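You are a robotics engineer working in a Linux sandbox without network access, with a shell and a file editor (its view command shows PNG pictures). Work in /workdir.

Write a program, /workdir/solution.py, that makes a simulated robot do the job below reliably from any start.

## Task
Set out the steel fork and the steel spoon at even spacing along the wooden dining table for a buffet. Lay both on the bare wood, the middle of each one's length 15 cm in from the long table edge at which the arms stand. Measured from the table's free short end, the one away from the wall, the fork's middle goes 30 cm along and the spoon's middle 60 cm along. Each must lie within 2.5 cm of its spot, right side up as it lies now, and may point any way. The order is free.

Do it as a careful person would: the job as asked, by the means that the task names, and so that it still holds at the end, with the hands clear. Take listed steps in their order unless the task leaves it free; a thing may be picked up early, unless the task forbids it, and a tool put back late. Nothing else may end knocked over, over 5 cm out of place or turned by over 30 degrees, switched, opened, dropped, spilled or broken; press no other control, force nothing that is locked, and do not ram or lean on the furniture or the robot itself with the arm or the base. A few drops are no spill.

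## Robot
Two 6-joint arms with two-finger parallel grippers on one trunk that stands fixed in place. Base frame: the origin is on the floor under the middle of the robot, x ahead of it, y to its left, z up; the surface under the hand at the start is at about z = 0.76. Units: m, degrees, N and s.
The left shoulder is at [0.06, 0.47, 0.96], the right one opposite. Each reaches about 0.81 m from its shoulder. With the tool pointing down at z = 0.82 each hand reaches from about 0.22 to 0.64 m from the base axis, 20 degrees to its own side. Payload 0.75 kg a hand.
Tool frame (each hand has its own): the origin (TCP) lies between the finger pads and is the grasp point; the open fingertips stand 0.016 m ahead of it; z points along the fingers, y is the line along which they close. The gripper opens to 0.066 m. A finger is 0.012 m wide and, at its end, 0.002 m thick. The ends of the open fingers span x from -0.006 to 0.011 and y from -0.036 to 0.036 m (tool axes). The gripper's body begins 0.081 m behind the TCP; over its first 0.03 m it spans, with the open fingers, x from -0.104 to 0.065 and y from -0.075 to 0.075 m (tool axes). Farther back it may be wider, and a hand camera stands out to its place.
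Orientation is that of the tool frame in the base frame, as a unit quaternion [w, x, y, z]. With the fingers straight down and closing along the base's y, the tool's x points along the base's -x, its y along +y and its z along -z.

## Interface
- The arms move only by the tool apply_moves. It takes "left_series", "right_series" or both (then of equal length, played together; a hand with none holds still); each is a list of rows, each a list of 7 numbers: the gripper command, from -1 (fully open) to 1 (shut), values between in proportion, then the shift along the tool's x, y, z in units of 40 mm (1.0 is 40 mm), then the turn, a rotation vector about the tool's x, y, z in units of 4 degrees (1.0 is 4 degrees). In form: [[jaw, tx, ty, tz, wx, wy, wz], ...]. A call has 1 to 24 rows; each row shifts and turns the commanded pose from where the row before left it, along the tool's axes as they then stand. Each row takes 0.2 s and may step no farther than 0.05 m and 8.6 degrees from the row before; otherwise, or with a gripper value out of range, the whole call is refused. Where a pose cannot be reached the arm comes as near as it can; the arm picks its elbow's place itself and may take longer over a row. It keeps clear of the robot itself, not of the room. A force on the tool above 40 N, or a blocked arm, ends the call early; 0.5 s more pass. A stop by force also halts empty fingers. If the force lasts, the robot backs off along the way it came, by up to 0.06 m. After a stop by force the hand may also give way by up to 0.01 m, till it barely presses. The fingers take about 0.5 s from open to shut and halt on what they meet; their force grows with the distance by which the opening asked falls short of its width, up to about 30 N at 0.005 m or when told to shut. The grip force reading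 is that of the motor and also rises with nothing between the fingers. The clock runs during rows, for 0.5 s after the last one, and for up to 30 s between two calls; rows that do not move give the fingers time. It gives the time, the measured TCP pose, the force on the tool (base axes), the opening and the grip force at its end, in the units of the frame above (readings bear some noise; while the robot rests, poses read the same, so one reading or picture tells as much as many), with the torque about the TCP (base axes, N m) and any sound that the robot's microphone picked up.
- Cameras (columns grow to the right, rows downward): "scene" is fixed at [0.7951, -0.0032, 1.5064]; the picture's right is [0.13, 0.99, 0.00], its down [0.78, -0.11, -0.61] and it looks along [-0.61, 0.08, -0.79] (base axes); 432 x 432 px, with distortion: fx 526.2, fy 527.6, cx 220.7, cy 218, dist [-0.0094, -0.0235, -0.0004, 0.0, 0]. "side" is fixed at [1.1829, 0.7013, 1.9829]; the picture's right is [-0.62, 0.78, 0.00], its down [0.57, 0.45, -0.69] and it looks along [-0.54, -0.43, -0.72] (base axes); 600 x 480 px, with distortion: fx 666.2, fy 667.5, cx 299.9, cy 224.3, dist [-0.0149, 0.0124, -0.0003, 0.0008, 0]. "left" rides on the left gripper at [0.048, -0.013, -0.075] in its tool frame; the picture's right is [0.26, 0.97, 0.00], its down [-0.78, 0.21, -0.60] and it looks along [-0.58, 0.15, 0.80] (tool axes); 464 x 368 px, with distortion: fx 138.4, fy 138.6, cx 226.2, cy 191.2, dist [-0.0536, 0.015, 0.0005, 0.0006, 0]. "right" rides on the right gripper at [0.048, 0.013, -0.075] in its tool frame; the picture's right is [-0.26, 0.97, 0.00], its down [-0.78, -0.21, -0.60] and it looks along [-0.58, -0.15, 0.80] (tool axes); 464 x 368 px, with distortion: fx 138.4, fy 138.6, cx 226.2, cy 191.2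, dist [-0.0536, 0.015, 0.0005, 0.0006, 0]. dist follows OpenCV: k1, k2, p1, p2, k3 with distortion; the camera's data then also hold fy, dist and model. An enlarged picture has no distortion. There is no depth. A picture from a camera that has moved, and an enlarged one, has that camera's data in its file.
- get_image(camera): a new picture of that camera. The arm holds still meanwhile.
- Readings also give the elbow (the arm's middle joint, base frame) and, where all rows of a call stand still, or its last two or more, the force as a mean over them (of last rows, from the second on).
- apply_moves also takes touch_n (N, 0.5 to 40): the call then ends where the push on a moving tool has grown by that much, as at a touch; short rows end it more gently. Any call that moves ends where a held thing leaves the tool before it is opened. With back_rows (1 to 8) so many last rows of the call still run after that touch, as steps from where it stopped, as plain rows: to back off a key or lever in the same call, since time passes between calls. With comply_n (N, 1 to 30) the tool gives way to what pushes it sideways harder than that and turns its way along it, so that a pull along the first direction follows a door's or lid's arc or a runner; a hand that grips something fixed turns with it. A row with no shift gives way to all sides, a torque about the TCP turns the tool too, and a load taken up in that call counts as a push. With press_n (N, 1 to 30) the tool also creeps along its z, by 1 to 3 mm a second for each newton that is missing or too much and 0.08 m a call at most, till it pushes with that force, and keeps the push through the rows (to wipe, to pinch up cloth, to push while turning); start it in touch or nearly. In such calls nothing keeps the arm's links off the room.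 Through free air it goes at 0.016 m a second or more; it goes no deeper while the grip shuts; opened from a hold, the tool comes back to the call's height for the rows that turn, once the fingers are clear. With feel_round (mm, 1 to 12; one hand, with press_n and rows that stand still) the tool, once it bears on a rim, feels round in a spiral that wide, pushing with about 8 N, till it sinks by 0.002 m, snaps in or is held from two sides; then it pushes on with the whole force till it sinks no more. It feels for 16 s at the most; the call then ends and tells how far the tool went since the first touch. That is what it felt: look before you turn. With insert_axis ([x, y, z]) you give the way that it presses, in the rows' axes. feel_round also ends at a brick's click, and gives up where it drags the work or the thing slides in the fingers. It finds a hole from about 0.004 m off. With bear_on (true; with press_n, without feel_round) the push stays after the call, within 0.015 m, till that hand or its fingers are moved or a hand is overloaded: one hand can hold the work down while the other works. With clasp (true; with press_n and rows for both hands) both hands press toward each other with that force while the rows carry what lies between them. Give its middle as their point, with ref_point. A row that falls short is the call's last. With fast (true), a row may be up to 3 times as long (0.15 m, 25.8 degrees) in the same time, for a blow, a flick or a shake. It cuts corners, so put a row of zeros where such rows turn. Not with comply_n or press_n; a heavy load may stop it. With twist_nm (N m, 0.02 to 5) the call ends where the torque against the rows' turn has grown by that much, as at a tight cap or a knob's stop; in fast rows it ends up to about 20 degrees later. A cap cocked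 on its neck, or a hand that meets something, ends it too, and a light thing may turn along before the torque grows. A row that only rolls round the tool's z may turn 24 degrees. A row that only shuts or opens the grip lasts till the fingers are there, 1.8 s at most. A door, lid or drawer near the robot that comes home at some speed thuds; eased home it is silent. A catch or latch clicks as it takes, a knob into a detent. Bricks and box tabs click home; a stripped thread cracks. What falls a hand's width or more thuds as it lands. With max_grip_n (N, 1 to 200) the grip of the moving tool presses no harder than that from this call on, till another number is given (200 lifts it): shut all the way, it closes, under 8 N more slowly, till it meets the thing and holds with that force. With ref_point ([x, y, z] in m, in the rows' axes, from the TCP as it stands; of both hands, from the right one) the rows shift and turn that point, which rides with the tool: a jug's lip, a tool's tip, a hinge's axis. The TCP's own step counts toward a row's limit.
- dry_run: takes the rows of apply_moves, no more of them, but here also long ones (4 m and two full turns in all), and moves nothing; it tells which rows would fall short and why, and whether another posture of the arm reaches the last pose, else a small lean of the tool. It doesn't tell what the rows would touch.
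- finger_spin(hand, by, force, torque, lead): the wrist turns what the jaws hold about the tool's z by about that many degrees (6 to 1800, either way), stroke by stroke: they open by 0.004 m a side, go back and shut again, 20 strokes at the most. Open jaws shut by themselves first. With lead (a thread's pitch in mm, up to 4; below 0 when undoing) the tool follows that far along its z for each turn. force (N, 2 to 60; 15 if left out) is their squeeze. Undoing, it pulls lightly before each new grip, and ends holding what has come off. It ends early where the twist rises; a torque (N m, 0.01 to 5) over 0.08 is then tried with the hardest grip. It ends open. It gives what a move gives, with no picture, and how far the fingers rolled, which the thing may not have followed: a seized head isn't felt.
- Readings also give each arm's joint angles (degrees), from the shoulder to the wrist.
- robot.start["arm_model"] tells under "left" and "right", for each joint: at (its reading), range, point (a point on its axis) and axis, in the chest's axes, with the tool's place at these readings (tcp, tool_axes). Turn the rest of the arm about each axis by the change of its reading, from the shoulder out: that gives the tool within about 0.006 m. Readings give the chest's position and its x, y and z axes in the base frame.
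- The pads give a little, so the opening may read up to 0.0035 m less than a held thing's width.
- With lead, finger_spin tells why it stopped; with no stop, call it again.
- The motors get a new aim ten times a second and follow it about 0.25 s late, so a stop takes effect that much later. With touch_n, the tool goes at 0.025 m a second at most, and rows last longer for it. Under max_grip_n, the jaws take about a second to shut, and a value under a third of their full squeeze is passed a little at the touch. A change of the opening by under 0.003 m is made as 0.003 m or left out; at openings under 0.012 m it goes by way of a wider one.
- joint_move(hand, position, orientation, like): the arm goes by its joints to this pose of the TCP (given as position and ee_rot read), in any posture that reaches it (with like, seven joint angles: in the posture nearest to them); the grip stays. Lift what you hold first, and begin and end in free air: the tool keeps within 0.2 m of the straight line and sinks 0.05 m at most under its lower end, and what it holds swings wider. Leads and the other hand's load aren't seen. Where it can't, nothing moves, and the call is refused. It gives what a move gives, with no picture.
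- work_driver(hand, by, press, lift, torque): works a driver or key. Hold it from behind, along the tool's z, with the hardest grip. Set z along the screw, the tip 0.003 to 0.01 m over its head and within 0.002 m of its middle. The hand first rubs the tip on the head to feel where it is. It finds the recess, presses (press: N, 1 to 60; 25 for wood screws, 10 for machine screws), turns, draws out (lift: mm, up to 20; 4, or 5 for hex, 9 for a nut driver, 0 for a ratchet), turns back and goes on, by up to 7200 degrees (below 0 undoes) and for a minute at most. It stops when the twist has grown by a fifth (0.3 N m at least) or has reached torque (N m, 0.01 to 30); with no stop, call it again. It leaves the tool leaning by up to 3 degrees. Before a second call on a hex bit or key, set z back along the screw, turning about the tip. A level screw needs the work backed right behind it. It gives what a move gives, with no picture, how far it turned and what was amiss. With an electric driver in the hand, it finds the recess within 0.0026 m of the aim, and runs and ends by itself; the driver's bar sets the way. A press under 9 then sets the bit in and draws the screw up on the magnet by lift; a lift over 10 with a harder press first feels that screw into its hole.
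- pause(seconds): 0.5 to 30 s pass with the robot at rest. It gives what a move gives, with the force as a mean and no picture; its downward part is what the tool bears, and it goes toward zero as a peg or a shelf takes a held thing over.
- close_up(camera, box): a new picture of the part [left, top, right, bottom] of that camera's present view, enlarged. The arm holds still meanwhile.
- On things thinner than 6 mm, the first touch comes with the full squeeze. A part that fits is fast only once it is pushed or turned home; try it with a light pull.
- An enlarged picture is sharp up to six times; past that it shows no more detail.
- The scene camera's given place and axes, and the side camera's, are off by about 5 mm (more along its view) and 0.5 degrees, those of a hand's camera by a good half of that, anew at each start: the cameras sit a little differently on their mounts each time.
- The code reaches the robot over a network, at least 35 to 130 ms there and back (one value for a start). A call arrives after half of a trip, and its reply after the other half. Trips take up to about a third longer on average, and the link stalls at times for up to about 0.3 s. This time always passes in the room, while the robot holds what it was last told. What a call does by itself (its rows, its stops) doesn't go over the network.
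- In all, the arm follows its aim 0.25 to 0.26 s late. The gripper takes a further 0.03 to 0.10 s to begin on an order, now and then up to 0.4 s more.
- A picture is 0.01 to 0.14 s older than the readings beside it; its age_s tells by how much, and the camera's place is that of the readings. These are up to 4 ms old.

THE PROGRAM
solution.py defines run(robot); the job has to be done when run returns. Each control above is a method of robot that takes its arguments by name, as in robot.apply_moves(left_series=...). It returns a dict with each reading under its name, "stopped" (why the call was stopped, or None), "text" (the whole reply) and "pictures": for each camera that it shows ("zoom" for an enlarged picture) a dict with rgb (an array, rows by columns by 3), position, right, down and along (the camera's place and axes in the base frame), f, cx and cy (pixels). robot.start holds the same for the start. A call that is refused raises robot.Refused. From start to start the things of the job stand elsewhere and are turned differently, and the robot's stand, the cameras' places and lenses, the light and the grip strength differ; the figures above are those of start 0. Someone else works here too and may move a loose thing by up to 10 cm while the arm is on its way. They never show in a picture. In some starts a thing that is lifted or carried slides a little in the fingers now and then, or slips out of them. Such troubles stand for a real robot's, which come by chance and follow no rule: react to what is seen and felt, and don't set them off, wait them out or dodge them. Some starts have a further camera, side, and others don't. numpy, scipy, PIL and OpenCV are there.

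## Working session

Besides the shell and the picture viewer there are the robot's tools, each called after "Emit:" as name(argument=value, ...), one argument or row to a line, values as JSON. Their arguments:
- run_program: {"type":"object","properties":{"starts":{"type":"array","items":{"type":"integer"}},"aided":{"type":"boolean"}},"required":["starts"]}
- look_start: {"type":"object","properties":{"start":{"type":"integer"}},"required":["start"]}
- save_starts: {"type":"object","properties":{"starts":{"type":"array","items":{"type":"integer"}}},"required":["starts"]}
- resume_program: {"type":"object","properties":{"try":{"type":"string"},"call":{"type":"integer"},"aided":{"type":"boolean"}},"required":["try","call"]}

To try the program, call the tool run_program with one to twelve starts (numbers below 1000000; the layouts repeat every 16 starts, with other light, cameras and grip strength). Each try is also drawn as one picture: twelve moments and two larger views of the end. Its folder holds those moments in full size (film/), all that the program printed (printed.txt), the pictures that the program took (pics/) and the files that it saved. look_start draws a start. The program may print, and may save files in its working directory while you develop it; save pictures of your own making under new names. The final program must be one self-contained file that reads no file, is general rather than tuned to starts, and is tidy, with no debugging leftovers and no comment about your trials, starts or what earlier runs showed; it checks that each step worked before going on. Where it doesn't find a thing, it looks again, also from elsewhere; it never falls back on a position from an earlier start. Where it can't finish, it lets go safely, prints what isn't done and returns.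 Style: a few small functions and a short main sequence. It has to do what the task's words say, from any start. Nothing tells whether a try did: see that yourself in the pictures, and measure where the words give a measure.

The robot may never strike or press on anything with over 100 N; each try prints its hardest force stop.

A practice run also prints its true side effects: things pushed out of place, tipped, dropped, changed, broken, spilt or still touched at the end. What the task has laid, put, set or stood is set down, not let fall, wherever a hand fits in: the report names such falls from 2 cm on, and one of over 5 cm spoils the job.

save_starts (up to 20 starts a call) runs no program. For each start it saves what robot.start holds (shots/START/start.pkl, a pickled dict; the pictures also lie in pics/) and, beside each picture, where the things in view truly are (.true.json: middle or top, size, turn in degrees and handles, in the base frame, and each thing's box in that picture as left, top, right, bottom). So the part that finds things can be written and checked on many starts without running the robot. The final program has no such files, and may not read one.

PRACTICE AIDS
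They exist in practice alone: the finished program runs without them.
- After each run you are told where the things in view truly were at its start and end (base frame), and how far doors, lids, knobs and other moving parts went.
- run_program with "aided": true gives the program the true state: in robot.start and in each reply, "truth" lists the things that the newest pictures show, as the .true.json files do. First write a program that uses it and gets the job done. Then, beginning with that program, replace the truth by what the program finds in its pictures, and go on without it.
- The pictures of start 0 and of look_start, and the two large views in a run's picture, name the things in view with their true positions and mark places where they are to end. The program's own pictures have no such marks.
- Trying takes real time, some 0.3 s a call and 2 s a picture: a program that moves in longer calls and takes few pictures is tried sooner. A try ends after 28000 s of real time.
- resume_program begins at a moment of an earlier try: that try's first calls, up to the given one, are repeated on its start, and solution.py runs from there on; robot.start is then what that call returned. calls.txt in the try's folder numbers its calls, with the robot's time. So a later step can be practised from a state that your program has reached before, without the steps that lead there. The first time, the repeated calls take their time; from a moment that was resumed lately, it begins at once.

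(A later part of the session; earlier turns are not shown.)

View /workdir/m_scene.png

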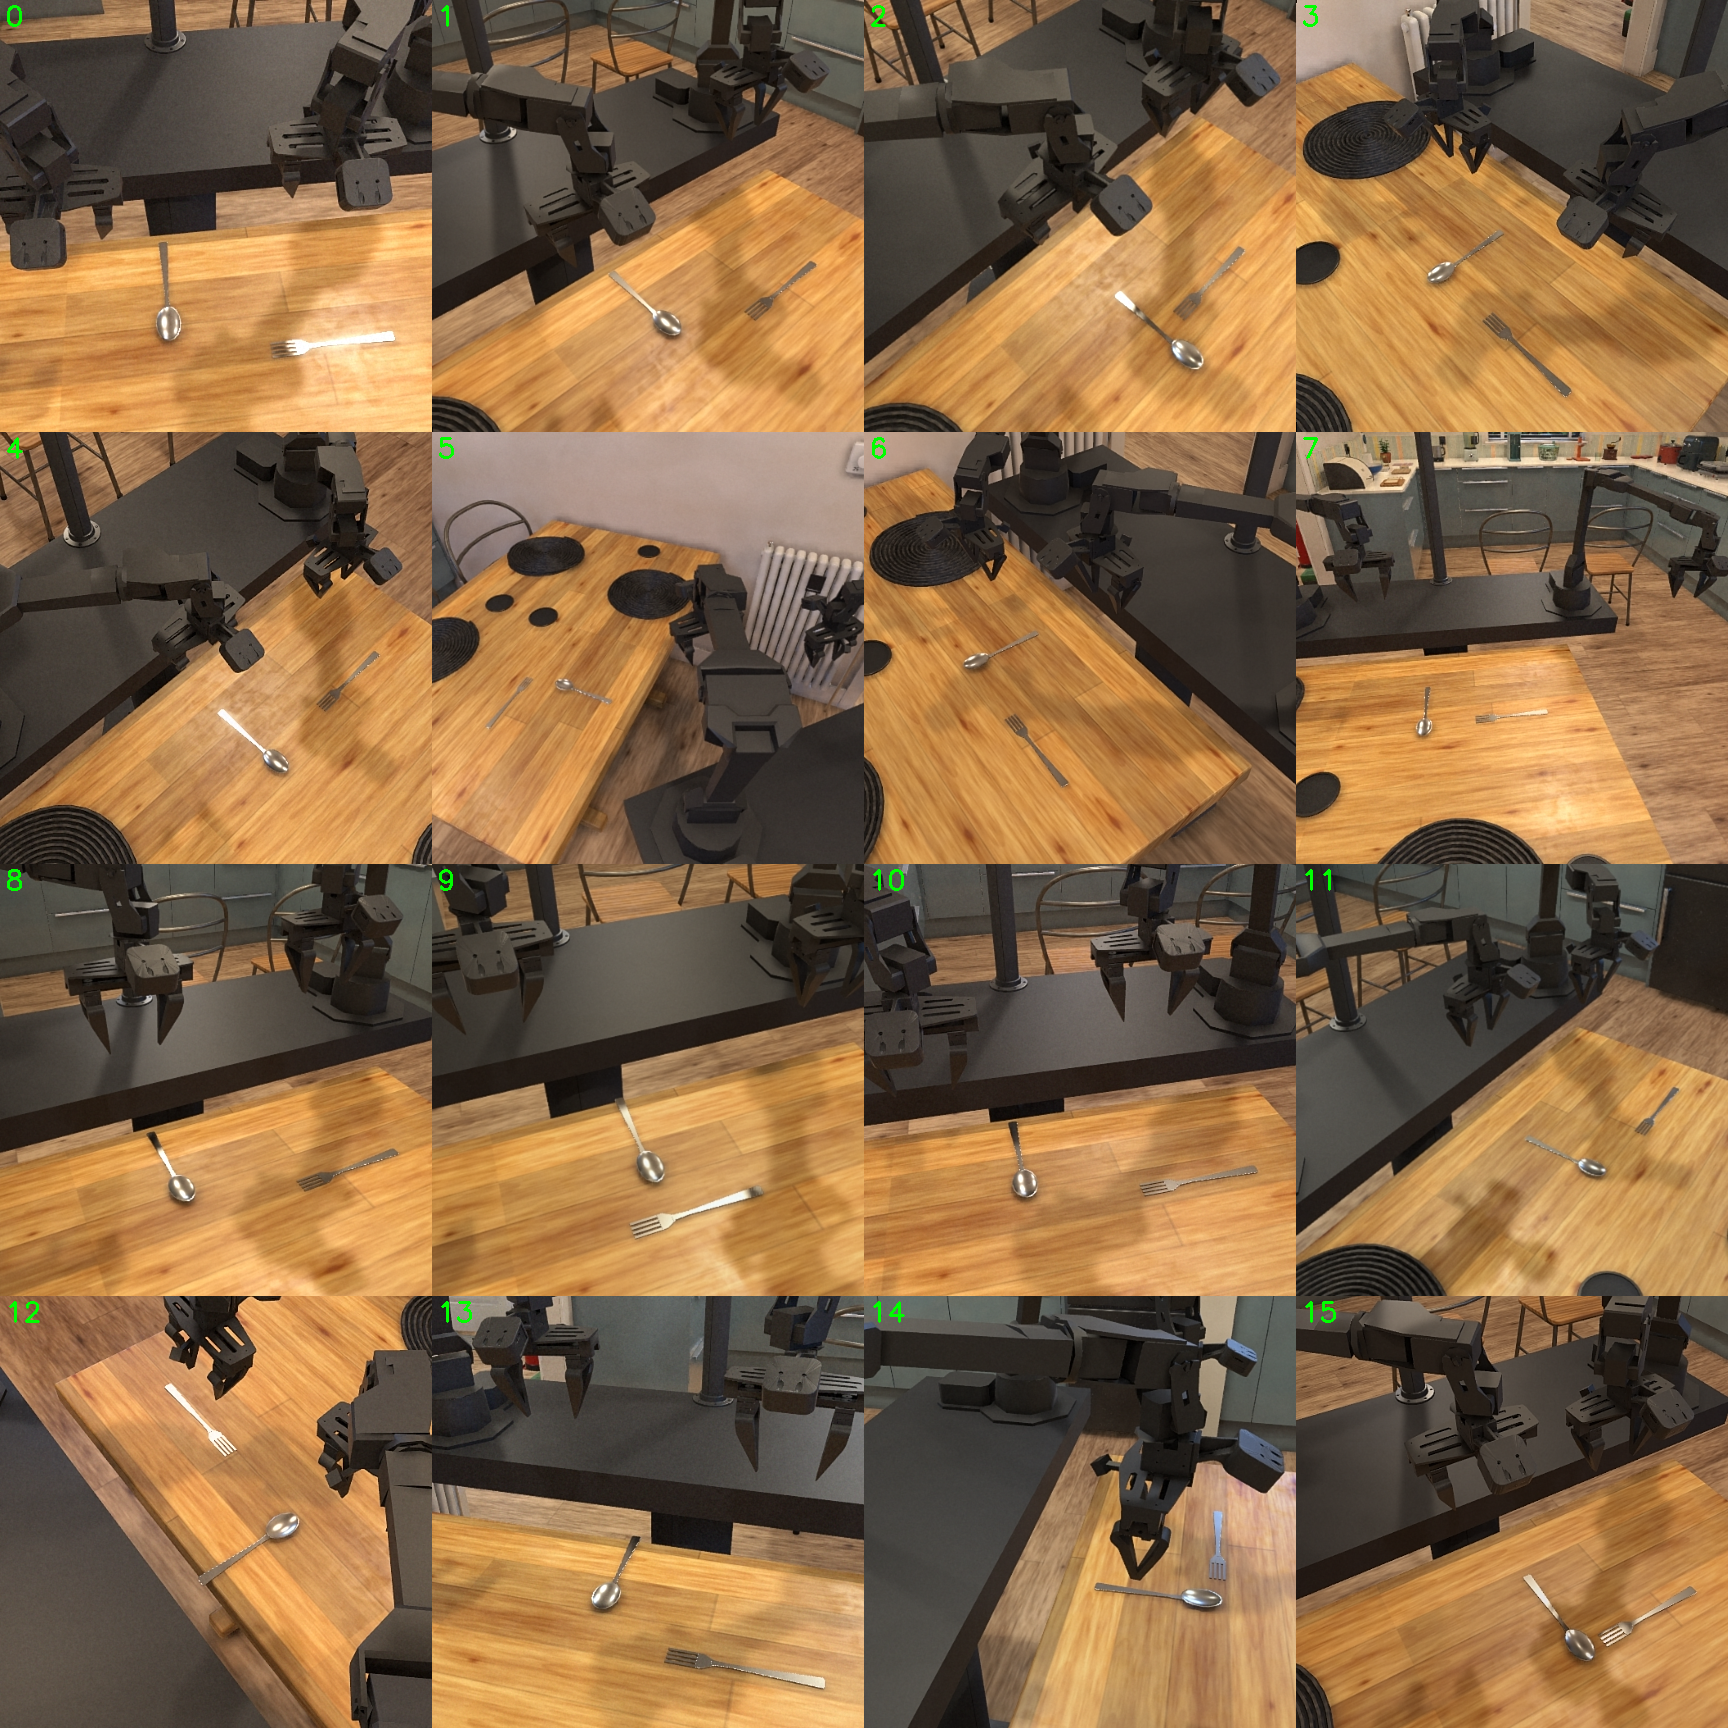

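View /workdir/m_side.png

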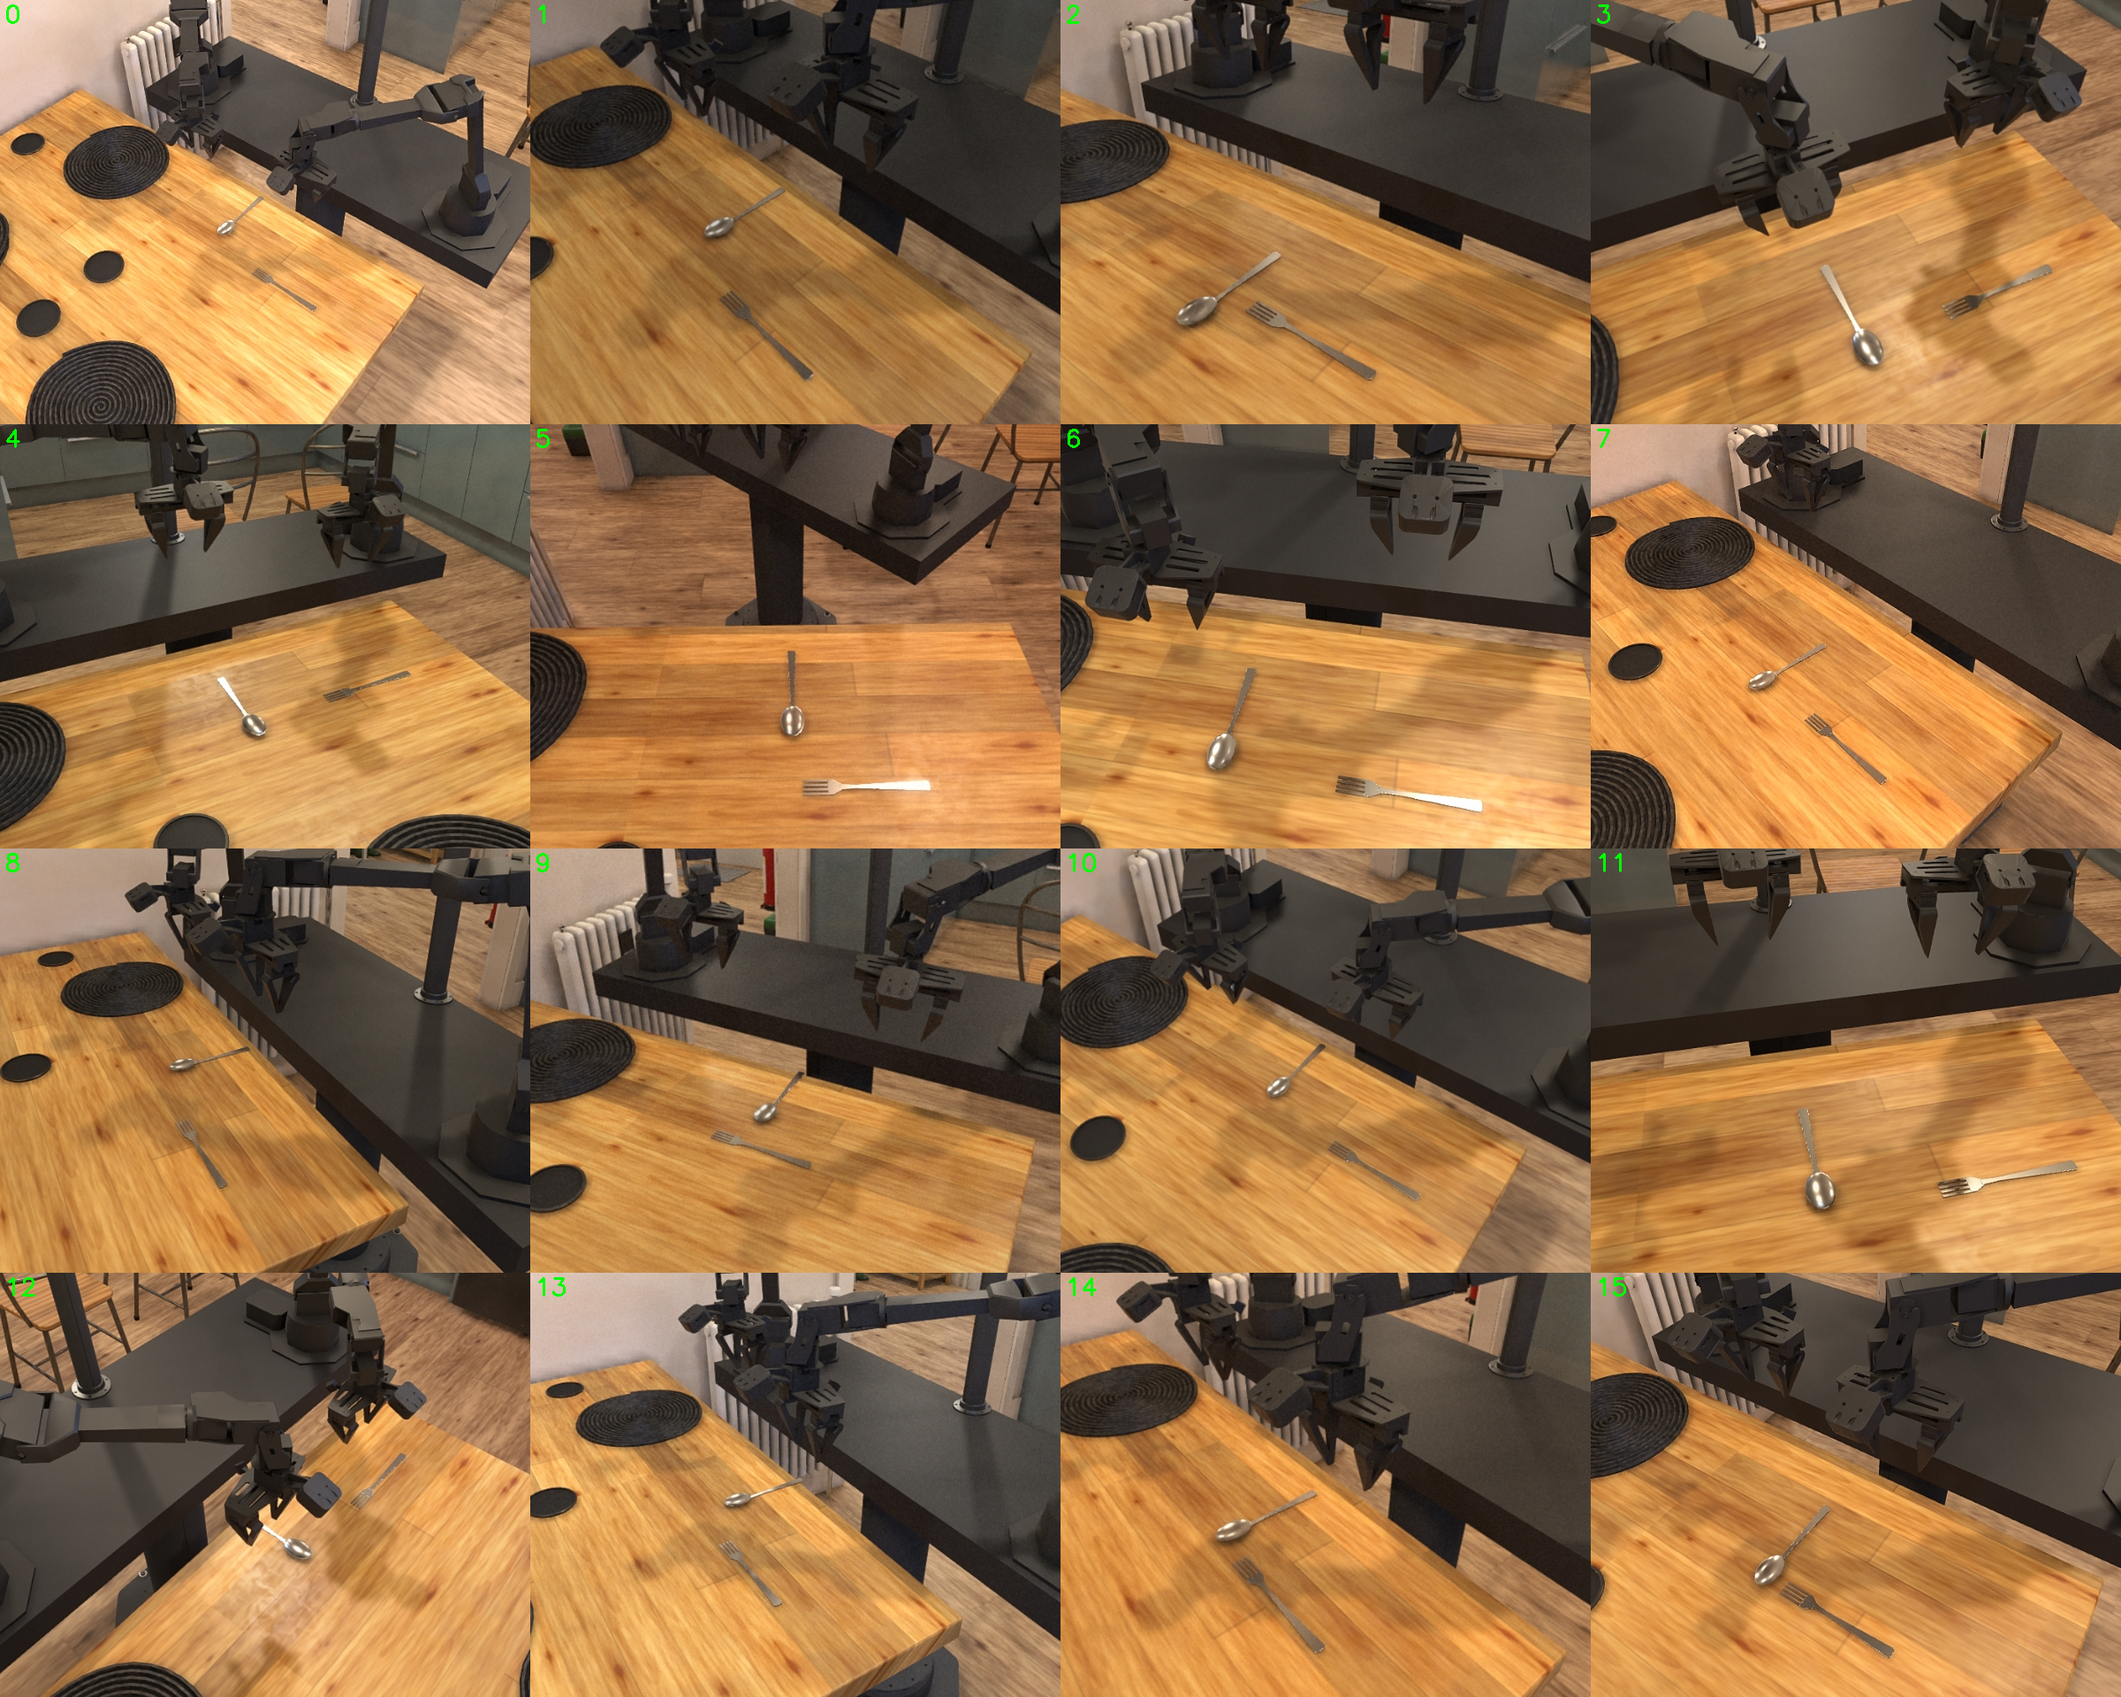

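View /workdir/m_left.png

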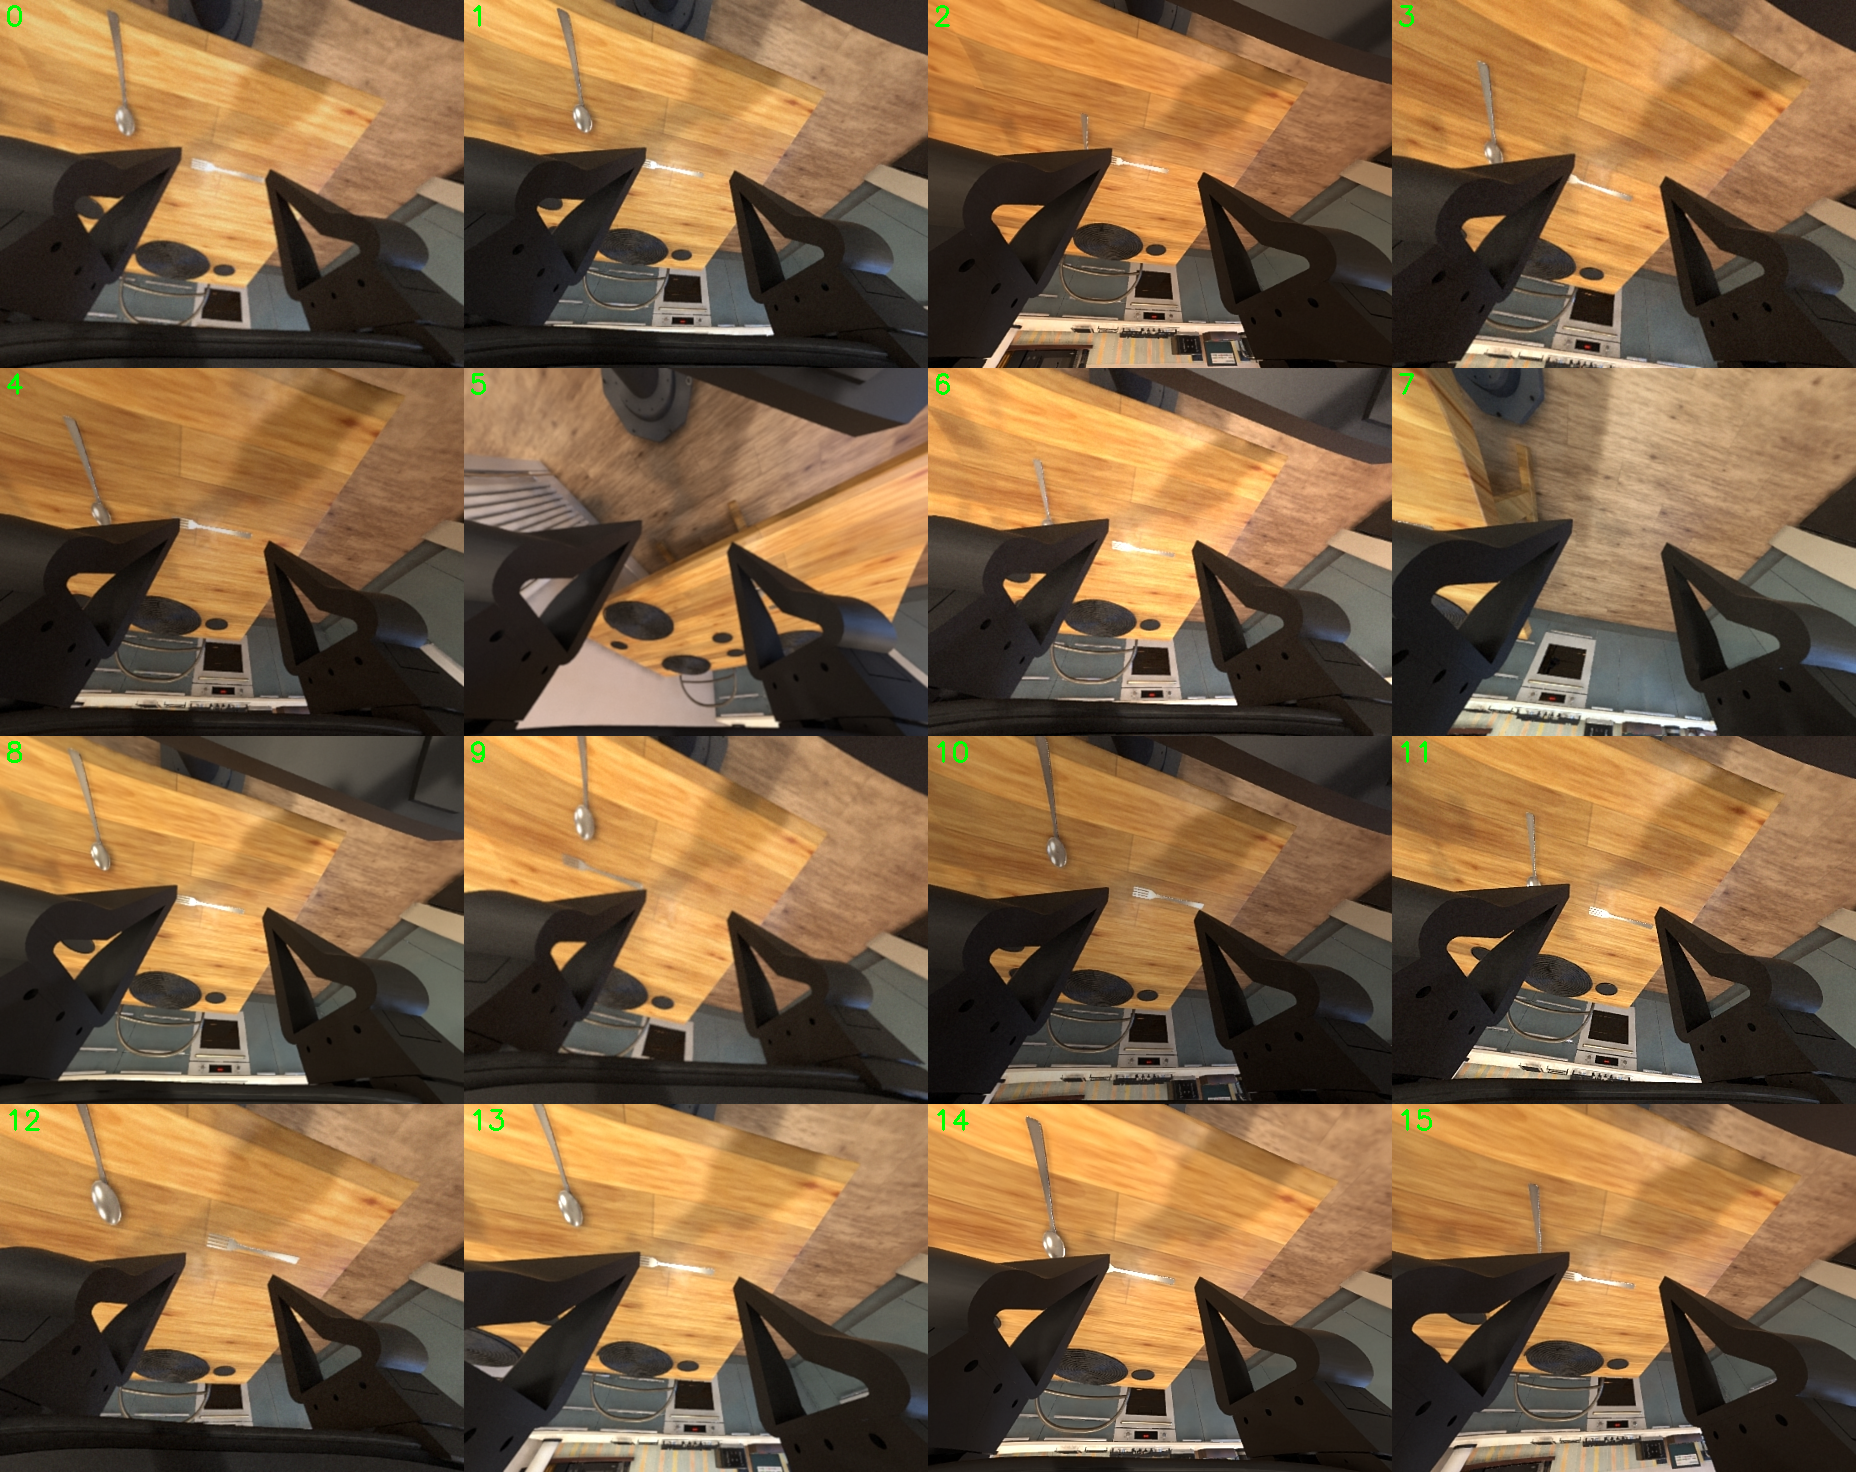

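```bash
cd /workdir; cat > solution.py <<'E'
import numpy as np, pickle, time
from scipy.spatial.transform import Rotation as Rot
def pose(r,h):
    q=r[h+'_ee_rot']; return np.array(r[h+'_position']), Rot.from_quat([q[1],q[2],q[3],q[0]])
def show(tag,r,h='left'):
    p,R=pose(r,h); print(tag,'t',r['t'],p,np.round((R*Rot.from_euler('y',180,degrees=True).inv()).as_rotvec(degrees=True),2),'F',r[h+'_ft_force'],'w',r[h+'_grip_width'],r[h+'_gripper_force'],r['stopped'],list(r.get('pictures',{})))
def run(robot):
    r=robot.start; show('start',r); print(r.get('truth'))
    for i in range(3):
        r=robot.apply_moves(left_series=[[-1,0,0,0,0,0,0]]); show('zero',r)
    print(r['text']); print(r.keys())
    for i in range(3):
        r=robot.apply_moves(left_series=[[-1,0,0,1,0,0,0]]); show('down40',r)
    for i in range(4):
        r=robot.apply_moves(left_series=[[-1,-0.05,0,0,0,0,0]]); show('x+2',r)
    for i in range(4):
        r=robot.apply_moves(left_series=[[-1,0,0.05,0,0,0,0]]); show('y+2',r)
    for i in range(4):
        r=robot.apply_moves(left_series=[[-1,0,0,-0.05,0,0,0]]); show('up2',r)
    r=robot.pause(seconds=1); show('pause',r)
    d=robot.dry_run(left_series=[[-1,-20,0,0,0,0,0]]); print(d)
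    d=robot.dry_run(left_series=[[-1,-1,0,0,0,0,0]]); print(d)
    r=robot.get_image(camera='left'); print({k:v for k,v in r.items() if k!='pictures'})
    r=robot.close_up(camera='left',box=[100,0,360,200]); print({k:(v if k!='rgb' else v.shape) for k,v in r['pictures']['zoom'].items()})
    r=robot.close_up(camera='scene',box=[0,0,432,432]); print({k:(v if k!='rgb' else v.shape) for k,v in r['pictures']['zoom'].items()})
    r=robot.close_up(camera='scene',box=[250,300,410,400]); print({k:(v if k!='rgb' else v.shape) for k,v in r['pictures']['zoom'].items()})
    r=robot.apply_moves(left_series=[[0,0,0,0.5,0,0,0]]*4); show('down80',r)
    r=robot.apply_moves(left_series=[[0,0,0,0.1,0,0,0]]*12,touch_n=4); show('touch',r); print(r['text'])
    r=robot.pause(seconds=1); show('pause',r)
    r=robot.apply_moves(left_series=[[0,0,0,0,0,0,0]]*2); show('zero',r)
    r=robot.apply_moves(left_series=[[0,0,0,0,0,0,0]]*8,press_n=4); show('press',r); print(r['text'])
    r=robot.apply_moves(left_series=[[1,0,0,0,0,0,0]]*1); show('shut',r)
    r=robot.get_image(camera='left')
    r=robot.apply_moves(left_series=[[1,0,0,-0.5,0,0,0]]*4); show('up80',r)
E
```

```text
(no output)
```

Emit:
run_program(
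  starts=[0],
  aided=true,
)

```text
start 0: the program ran to its end; ended at 27 s after 33 calls; force stops 0; side effects: none; picture: runs/002_start0/film.png
truly, at the start (base frame, m): fork middle [0.485, 0.207, 0.762], turned -90.0 degrees; dining table top [0.7, -0.2, 0.76], turned -90.0 degrees; spoon middle [0.361, -0.038, 0.764], turned 0.0 degrees; coaster middle [0.72, -0.2, 0.763], turned -90.0 degrees; place mat middle [0.43, -0.48, 0.764], turned -90.0 degrees
truly, at the end (base frame, m): fork middle [0.485, 0.207, 0.762], turned -90.0 degrees; dining table top [0.7, -0.2, 0.76], turned -90.0 degrees; spoon middle [0.361, -0.038, 0.764], turned 0.0 degrees; coaster middle [0.72, -0.2, 0.763], turned -90.0 degrees; place mat middle [0.43, -0.48, 0.764], turned -90.0 degrees
-0.11 -0.11 -0.11] F [-1.5, 1.8, -0.2] w 0.033 0.1 stopped in row 12 (left hand): the force on the tool changed by as much as was asked; the commanded pose now lies on the row's line, as far along as the tool got []
t: 19.9
left_position: [0.3893, 0.1808, 0.7756]
left_ee_rot: [0.001, 0.001, 1.0, -0.001]
left_ft_force: [-1.5, 1.8, -0.2]
left_wrist_torque: [-0.28, -0.27, 0.05]
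left_grip_width: 0.033
left_gripper_force: 0.1
left_joint angles: [41.3, 33.6, 0.0, 98.6, 0.0, 47.7, 41.1]
left_elbow: [0.2221, 0.3281, 1.1771]
right_position: [0.3943, -0.1388, 0.9725]
right_ee_rot: [-0.004, -0.001, 1.0, -0.006]
right_ft_force: [0.5, 0.7, 0.6]
right_wrist_torque: [0.02, 0.09, 0.03]
right_grip_width: 0.066
right_gripper_force: 0.0
right_joint angles: [44.8, 23.9, 0.0, 73.4, -0.1, 83.6, 44.6]
right_elbow: [0.1849, -0.346, 1.2098]
left joints allow a turn about the tool's z of: [210.0, -130.0]
chest position: [-0.0, -0.0001, 0.9598]
chest axes: [[1.0, 0.0, 0.0], [0.0, 1.0, 0.0], [0.0, 0.0, 1.0]]
stopped in row 12 (left hand): the force on the tool changed by as much as was asked; the commanded pose now lies on the row's line, as far along as the tool got
pause t 21.4 [0.3894 0.1808 0.7757] [-0.11 -0.23 -0.23] F [-2.3, 2.6, -0.6] w 0.033 0.0 None []
zero t 22.4 [0.3894 0.1808 0.7757] [-0.11 -0.23 -0.23] F [-1.4, 1.7, -0.6] w 0.033 0.2 None []
press t 24.5 [0.3906 0.1798 0.7756] [-0.34 -0.46  0.11] F [-5.3, 5.1, 11.5] w 0.0337 1.3 None []
t: 24.5
left_position: [0.3906, 0.1798, 0.7756]
left_ee_rot: [0.004, -0.001, 1.0, -0.003]
left_ft_force: [-5.3, 5.1, 11.5]
left_mean force: [-3.47, 3.18, 8.74]
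left_wrist_torque: [0.09, -0.08, 0.14]
left_grip_width: 0.0337
left_gripper_force: 1.3
left_joint angles: [41.3, 33.6, 0.0, 98.6, -0.1, 47.3, 41.4]
left_elbow: [0.2221, 0.3281, 1.1771]
right_position: [0.3943, -0.1388, 0.9725]
right_ee_rot: [-0.004, -0.001, 1.0, -0.006]
right_ft_force: [0.8, 0.9, 0.5]
right_mean force: [0.26, 0.17, 0.15]
right_wrist_torque: [0.0, 0.07, 0.04]
right_grip_width: 0.066
right_gripper_force: 0.0
right_joint angles: [44.8, 23.9, 0.0, 73.4, -0.2, 83.5, 44.6]
right_elbow: [0.1849, -0.346, 1.2098]
left joints allow a turn about the tool's z of: [210.0, -130.0]
chest position: [-0.0002, -0.0001, 0.9598]
chest axes: [[1.0, 0.0, 0.0003], [0.0, 1.0, 0.0], [-0.0003, 0.0, 1.0]]
shut t 25.5 [0.3916 0.1822 0.7752] [-0.11 -0.46 -0.23] F [-3.7, 5.0, 10.4] w 0.0 23.4 None []
up80 t 26.9 [0.3855 0.1858 0.833 ] [ 0.92  1.15 -0.34] F [0.4, -0.3, -10.1] w 0.0 23.5 None []
```

Emit:
look_start(
  start=5,
)

```text
t: 0.0
left_position: [0.3364, 0.3501, 1.0223]
left_ee_rot: [-0.005, 0.001, 1.0, 0.002]
left_ft_force: [-0.6, 0.3, -0.7]
left_wrist_torque: [-0.03, -0.06, 0.0]
left_grip_width: 0.0661
left_gripper_force: 0.0
left_joint angles: [23.4, -10.0, 0.0, 108.4, 0.0, 82.3, 23.3]
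left_elbow: [0.0659, 0.4671, 1.266]
right_position: [0.2885, 0.0169, 0.9164]
right_ee_rot: [-0.002, -0.001, 1.0, -0.007]
right_ft_force: [0.0, 0.0, -0.7]
right_wrist_torque: [0.03, -0.06, 0.01]
right_grip_width: 0.0661
right_gripper_force: 0.0
right_joint angles: [64.9, 41.2, 0.0, 54.6, 0.0, 85.1, 64.7]
right_elbow: [0.1628, -0.2501, 1.146]
chest position: [0.0001, 0.0, 0.9599]
chest axes: [[1.0, 0.0, 0.0], [0.0, 1.0, 0.0], [0.0, 0.0, 1.0]]
pictures: runs/003_start5/pics/000_scene.png, runs/003_start5/pics/000_right.png, runs/003_start5/pics/000_left.png, runs/003_start5/pics/000_side.png
```

Emit:
save_starts(
  starts=[16,17,18,19,20,21,22,23,24,25,26,27,28,29,30,31],
)

```text
shots/16: start.pkl, pics/000_scene.true.json, pics/000_right.true.json, pics/000_left.true.json, pics/000_side.true.json
shots/17: start.pkl, pics/000_scene.true.json, pics/000_right.true.json, pics/000_left.true.json, pics/000_side.true.json
shots/18: start.pkl, pics/000_scene.true.json, pics/000_right.true.json, pics/000_left.true.json, pics/000_side.true.json
shots/19: start.pkl, pics/000_scene.true.json, pics/000_right.true.json, pics/000_left.true.json, pics/000_side.true.json
shots/20: start.pkl, pics/000_scene.true.json, pics/000_right.true.json, pics/000_left.true.json, pics/000_side.true.json
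shots/21: start.pkl, pics/000_scene.true.json, pics/000_right.true.json, pics/000_left.true.json, pics/000_side.true.json
shots/22: start.pkl, pics/000_scene.true.json, pics/000_right.true.json, pics/000_left.true.json, pics/000_side.true.json
shots/23: start.pkl, pics/000_scene.true.json, pics/000_right.true.json, pics/000_left.true.json, pics/000_side.true.json
shots/24: start.pkl, pics/000_scene.true.json, pics/000_right.true.json, pics/000_left.true.json, pics/000_side.true.json
shots/25: start.pkl, pics/000_scene.true.json, pics/000_right.true.json, pics/000_left.true.json, pics/000_side.true.json
shots/26: start.pkl, pics/000_scene.true.json, pics/000_right.true.json, pics/000_left.true.json, pics/000_side.true.json
shots/27: start.pkl, pics/000_scene.true.json, pics/000_right.true.json, pics/000_left.true.json, pics/000_side.true.json
shots/28: start.pkl, pics/000_scene.true.json, pics/000_right.true.json, pics/000_left.true.json, pics/000_side.true.json
shots/29: start.pkl, pics/000_scene.true.json, pics/000_right.true.json, pics/000_left.true.json, pics/000_side.true.json
shots/30: start.pkl, pics/000_scene.true.json, pics/000_right.true.json, pics/000_left.true.json, pics/000_side.true.json
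shots/31: start.pkl, pics/000_scene.true.json, pics/000_right.true.json, pics/000_left.true.json, pics/000_side.true.json
```

```bash
cd /workdir; grep -v '^\(left_\|right_\|chest\|t:\)' runs/002_start0/printed.txt | cut -c1-900 | head -40; ls runs/002_start0 runs/002_start0/pics; cat runs/002_start0/calls.txt | tail -12 | cut -c1-200
```

```text
start t 0.0 [0.3806 0.1738 1.0009] [ 0.46  0.46 -0.11] F [-0.8, 0.4, 0.6] w 0.066 0.1 None ['scene', 'right', 'left', 'side']
[{'name': 'fork', 'centre': [0.485, 0.207, 0.762], 'size': [0.19, 0.024, 0.004], 'yaw': -90.0, 'tilt': 0, 'foot_top_z': [0.76, 0.763]}, {'name': 'dining table', 'top': [0.7, -0.2, 0.76], 'size': [1.24, 0.8], 'yaw': -90.0}, {'name': 'spoon', 'centre': [0.361, -0.038, 0.764], 'size': [0.185, 0.036, 0.008], 'yaw': 0.0, 'tilt': 0, 'foot_top_z': [0.76, 0.767]}, {'name': 'coaster', 'centre': [0.72, -0.2, 0.763], 'size': [0.104, 0.101, 0.007], 'yaw': -90.0, 'tilt': 0, 'foot_top_z': [0.76, 0.767]}, {'name': 'place mat', 'centre': [0.43, -0.48, 0.764], 'size': [0.33, 0.337, 0.008], 'yaw': -90.0, 'tilt': 0, 'foot_top_z': [0.76, 0.768]}]
zero t 0.8 [0.3807 0.1741 1.001 ] [ 0.46  0.46 -0.11] F [-7.5, 7.0, -6.5] w 0.066 0.2 None []
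zero t 1.5 [0.3807 0.174  1.0012] [ 0.46  0.46 -0.11] F [-6.5, 6.6, -4.9] w 0.066 0.0 None []
zero t 2.2 [0.3808 0.174  1.0013] [ 0.46  0.46 -0.11] F [-6.1, 6.5, -4.0] w 0.066 0.1 None []
left joints allow a turn about the tool's z of: [210.0, -130.0]
dict_keys(['stopped', 'text', 't', 'left_position', 'left_ee_rot', 'left_ft_force', 'left_mean force', 'left_wrist_torque', 'left_grip_width', 'left_gripper_force', 'left_joint angles', 'left_elbow', 'right_position', 'right_ee_rot', 'right_ft_force', 'right_mean force', 'right_wrist_torque', 'right_grip_width', 'right_gripper_force', 'right_joint angles', 'right_elbow', "left joints allow a turn about the tool's z of", 'chest position', 'chest axes', 'truth', 'pictures'])
down40 t 3.0 [0.3809 0.1741 0.9708] [ 0.   -0.23  0.  ] F [1.4, -0.9, 6.0] w 0.066 0.0 None []
down40 t 3.7 [0.3806 0.1744 0.9318] [-0.11 -0.34 -0.  ] F [0.7, -1.5, 5.6] w 0.066 0.1 None []
down40 t 4.5 [0.3808 0.1743 0.8931] [-0.11 -0.34 -0.  ] F [1.8, -0.9, 5.9] w 0.066 0.0 None []
x+2 t 5.2 [0.3798 0.1745 0.8885] [ 0.11  0.   -0.11] F [-6.5, 4.4, 3.1] w 0.066 0.0 None []
x+2 t 6.0 [0.3804 0.175  0.8868] [ 0.23  0.11 -0.11] F [-10.7, 9.2, 1.3] w 0.066 0.1 None []
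x+2 t 6.7 [0.3841 0.174  0.886 ] [ 0.23  0.   -0.11] F [-11.0, 10.0, 1.0] w 0.066 0.1 None []
x+2 t 7.5 [0.3863 0.1743 0.8855] [ 0.11  0.   -0.11] F [-11.4, 8.7, 0.8] w 0.066 0.0 None []
y+2 t 8.4 [0.387  0.1748 0.8855] [ 0.11  0.   -0.11] F [-2.0, 0.8, 3.4] w 0.066 0.1 None []
y+2 t 9.2 [0.3884 0.1765 0.8855] [ 0.11  0.   -0.11] F [1.2, -1.1, 3.9] w 0.066 0.0 None []
y+2 t 9.9 [0.3872 0.1786 0.8828] [ 0.34  0.23 -0.11] F [4.7, -4.9, 3.4] w 0.066 0.1 None []
y+2 t 10.7 [0.3871 0.1816 0.8809] [ 0.46  0.46 -0.11] F [6.1, -6.4, 1.9] w 0.066 0.0 None []
up2 t 11.4 [0.3873 0.1821 0.8807] [ 0.46  0.46 -0.11] F [4.7, -5.9, -0.1] w 0.066 0.0 None []
up2 t 12.2 [0.3873 0.1821 0.8807] [ 0.46  0.46 -0.11] F [0.8, -0.5, -3.0] w 0.066 0.1 None []
up2 t 12.9 [0.3864 0.183  0.8808] [ 0.8   0.8  -0.11] F [3.3, -3.3, -4.6] w 0.066 0.1 None []
up2 t 13.7 [0.3852 0.1841 0.8812] [ 1.03  1.15 -0.11] F [-2.3, 1.8, -5.8] w 0.066 0.1 None []
pause t 15.2 [0.3855 0.1839 0.8817] [ 1.03  1.03 -0.11] F [-2.7, 0.5, -6.5] w 0.066 0.1 None []
{'stopped': None, 'text': 'left hand would fall short: row 1 (row 1: the arm is stretched; short by 0.613 m and 0.0 degrees; no clear posture reaches the last pose from here)', 'left hand would fall short': 'row 1 (row 1: the arm is stretched; short by 0.613 m and 0.0 degrees; no clear posture reaches the last pose from here)', 'truth': [{'name': 'fork', 'centre': [0.485, 0.207, 0.762], 'size': [0.19, 0.024, 0.004], 'yaw': -90.0, 'tilt': 0, 'foot_top_z': [0.76, 0.763]}, {'name': 'dining table', 'top': [0.7, -0.2, 0.76], 'size': [1.24, 0.8], 'yaw': -90.0}, {'name': 'spoon', 'centre': [0.361, -0.038, 0.764], 'size': [0.185, 0.036, 0.008], 'yaw': 0.0, 'tilt': 0, 'foot_top_z': [0.76, 0.767]}, {'name': 'coaster', 'centre': [0.72, -0.2, 0.763], 'size': [0.104, 0.101, 0.007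], 'yaw': -90.0, 'tilt': 0, 'foot_top_z': [0.76, 0.767]}, {'name': 'place mat', 'centre': [0.43, -0.48, 0.764], 'size': [0.
{'stopped': None, 'text': 'every row is in reach', 'every row is in reach': '', 'truth': [{'name': 'fork', 'centre': [0.485, 0.207, 0.762], 'size': [0.19, 0.024, 0.004], 'yaw': -90.0, 'tilt': 0, 'foot_top_z': [0.76, 0.763]}, {'name': 'dining table', 'top': [0.7, -0.2, 0.76], 'size': [1.24, 0.8], 'yaw': -90.0}, {'name': 'spoon', 'centre': [0.361, -0.038, 0.764], 'size': [0.185, 0.036, 0.008], 'yaw': 0.0, 'tilt': 0, 'foot_top_z': [0.76, 0.767]}, {'name': 'coaster', 'centre': [0.72, -0.2, 0.763], 'size': [0.104, 0.101, 0.007], 'yaw': -90.0, 'tilt': 0, 'foot_top_z': [0.76, 0.767]}, {'name': 'place mat', 'centre': [0.43, -0.48, 0.764], 'size': [0.33, 0.337, 0.008], 'yaw': -90.0, 'tilt': 0, 'foot_top_z': [0.76, 0.768]}], 'pictures': {}}
{'stopped': None, 'text': 'taken', 'taken': '', 'truth': [{'name': 'fork', 'centre': [0.485, 0.207, 0.762], 'size': [0.19, 0.024, 0.004], 'yaw': -90.0, 'tilt': 0, 'foot_top_z': [0.76, 0.763]}, {'name': 'dining table', 'top': [0.7, -0.2, 0.76], 'size': [1.24, 0.8], 'yaw': -90.0}, {'name': 'spoon', 'centre': [0.361, -0.038, 0.764], 'size': [0.185, 0.036, 0.008], 'yaw': 0.0, 'tilt': 0, 'foot_top_z': [0.76, 0.767]}, {'name': 'coaster', 'centre': [0.72, -0.2, 0.763], 'size': [0.104, 0.101, 0.007], 'yaw': -90.0, 'tilt': 0, 'foot_top_z': [0.76, 0.767]}, {'name': 'place mat', 'centre': [0.43, -0.48, 0.764], 'size': [0.33, 0.337, 0.008], 'yaw': -90.0, 'tilt': 0, 'foot_top_z': [0.76, 0.768]}]}
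{'position': array([0.3388, 0.1712, 0.9573]), 'right': array([-0.2537,  0.967 ,  0.0217]), 'down': array([0.7862, 0.1932, 0.587 ]), 'along': array([ 0.5635,  0.166 , -0.8093]), 'f': 235.4, 'cx': 225.5, 'cy': 341.3, 'age_s': 0.101, 'rgb': (374, 464, 3)}
{'position': array([ 0.7951, -0.0032,  1.5064]), 'right': array([0.1336, 0.991 , 0.    ]), 'down': array([ 0.7834, -0.1056, -0.6125]), 'along': array([-0.607 ,  0.0819, -0.7905]), 'f': 522.9, 'cx': 220.6, 'cy': 217.8, 'age_s': 0.099, 'rgb': (432, 432, 3)}
{'position': array([ 0.7951, -0.0032,  1.5064]), 'right': array([0.1336, 0.991 , 0.    ]), 'down': array([ 0.7834, -0.1056, -0.6125]), 'along': array([-0.607 ,  0.0819, -0.7905]), 'f': 1414.4, 'cx': -79.0, 'cy': -139.1, 'age_s': 0.092, 'rgb': (432, 432, 3)}
down80 t 16.9 [0.3893 0.1808 0.8181] [-0.11 -0.11 -0.  ] F [2.1, -0.5, 5.5] w 0.033 0.0 None []
touch t 19.9 [0.3893 0.1808 0.7756] [-0.11 -0.11 -0.11] F [-1.5, 1.8, -0.2] w 0.033 0.1 stopped in row 12 (left hand): the force on the tool changed by as much as was asked; the commanded pose now lies on the row's line, as far along as the tool got []
left joints allow a turn about the tool's z of: [210.0, -130.0]
stopped in row 12 (left hand): the force on the tool changed by as much as was asked; the commanded pose now lies on the row's line, as far along as the tool got
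pause t 21.4 [0.3894 0.1808 0.7757] [-0.11 -0.23 -0.23] F [-2.3, 2.6, -0.6] w 0.033 0.0 None []
zero t 22.4 [0.3894 0.1808 0.7757] [-0.11 -0.23 -0.23] F [-1.4, 1.7, -0.6] w 0.033 0.2 None []
press t 24.5 [0.3906 0.1798 0.7756] [-0.34 -0.46  0.11] F [-5.3, 5.1, 11.5] w 0.0337 1.3 None []
left joints allow a turn about the tool's z of: [210.0, -130.0]
shut t 25.5 [0.3916 0.1822 0.7752] [-0.11 -0.46 -0.23] F [-3.7, 5.0, 10.4] w 0.0 23.4 None []
up80 t 26.9 [0.3855 0.1858 0.833 ] [ 0.92  1.15 -0.34] F [0.4, -0.3, -10.1] w 0.0 23.5 None []
runs/002_start0:
calls.txt
film
film.png
pics
printed.txt
solution.py

runs/002_start0/pics:
000_left.json
000_left.png
000_right.json
000_right.png
000_scene.json
000_scene.png
000_side.json
000_side.png
024_left.json
024_left.png
025_zoom.json
025_zoom.png
026_zoom.json
026_zoom.png
027_zoom.json
027_zoom.png
036_left.json
036_left.png
22 15.3 s get_image
23 15.4 s close_up
24 15.4 s close_up
25 15.5 s close_up
26 16.9 s apply_moves
27 19.9 s apply_moves
28 21.4 s pause
29 22.4 s apply_moves
30 24.5 s apply_moves
31 25.5 s apply_moves
32 25.5 s get_image
33 26.9 s apply_moves
```

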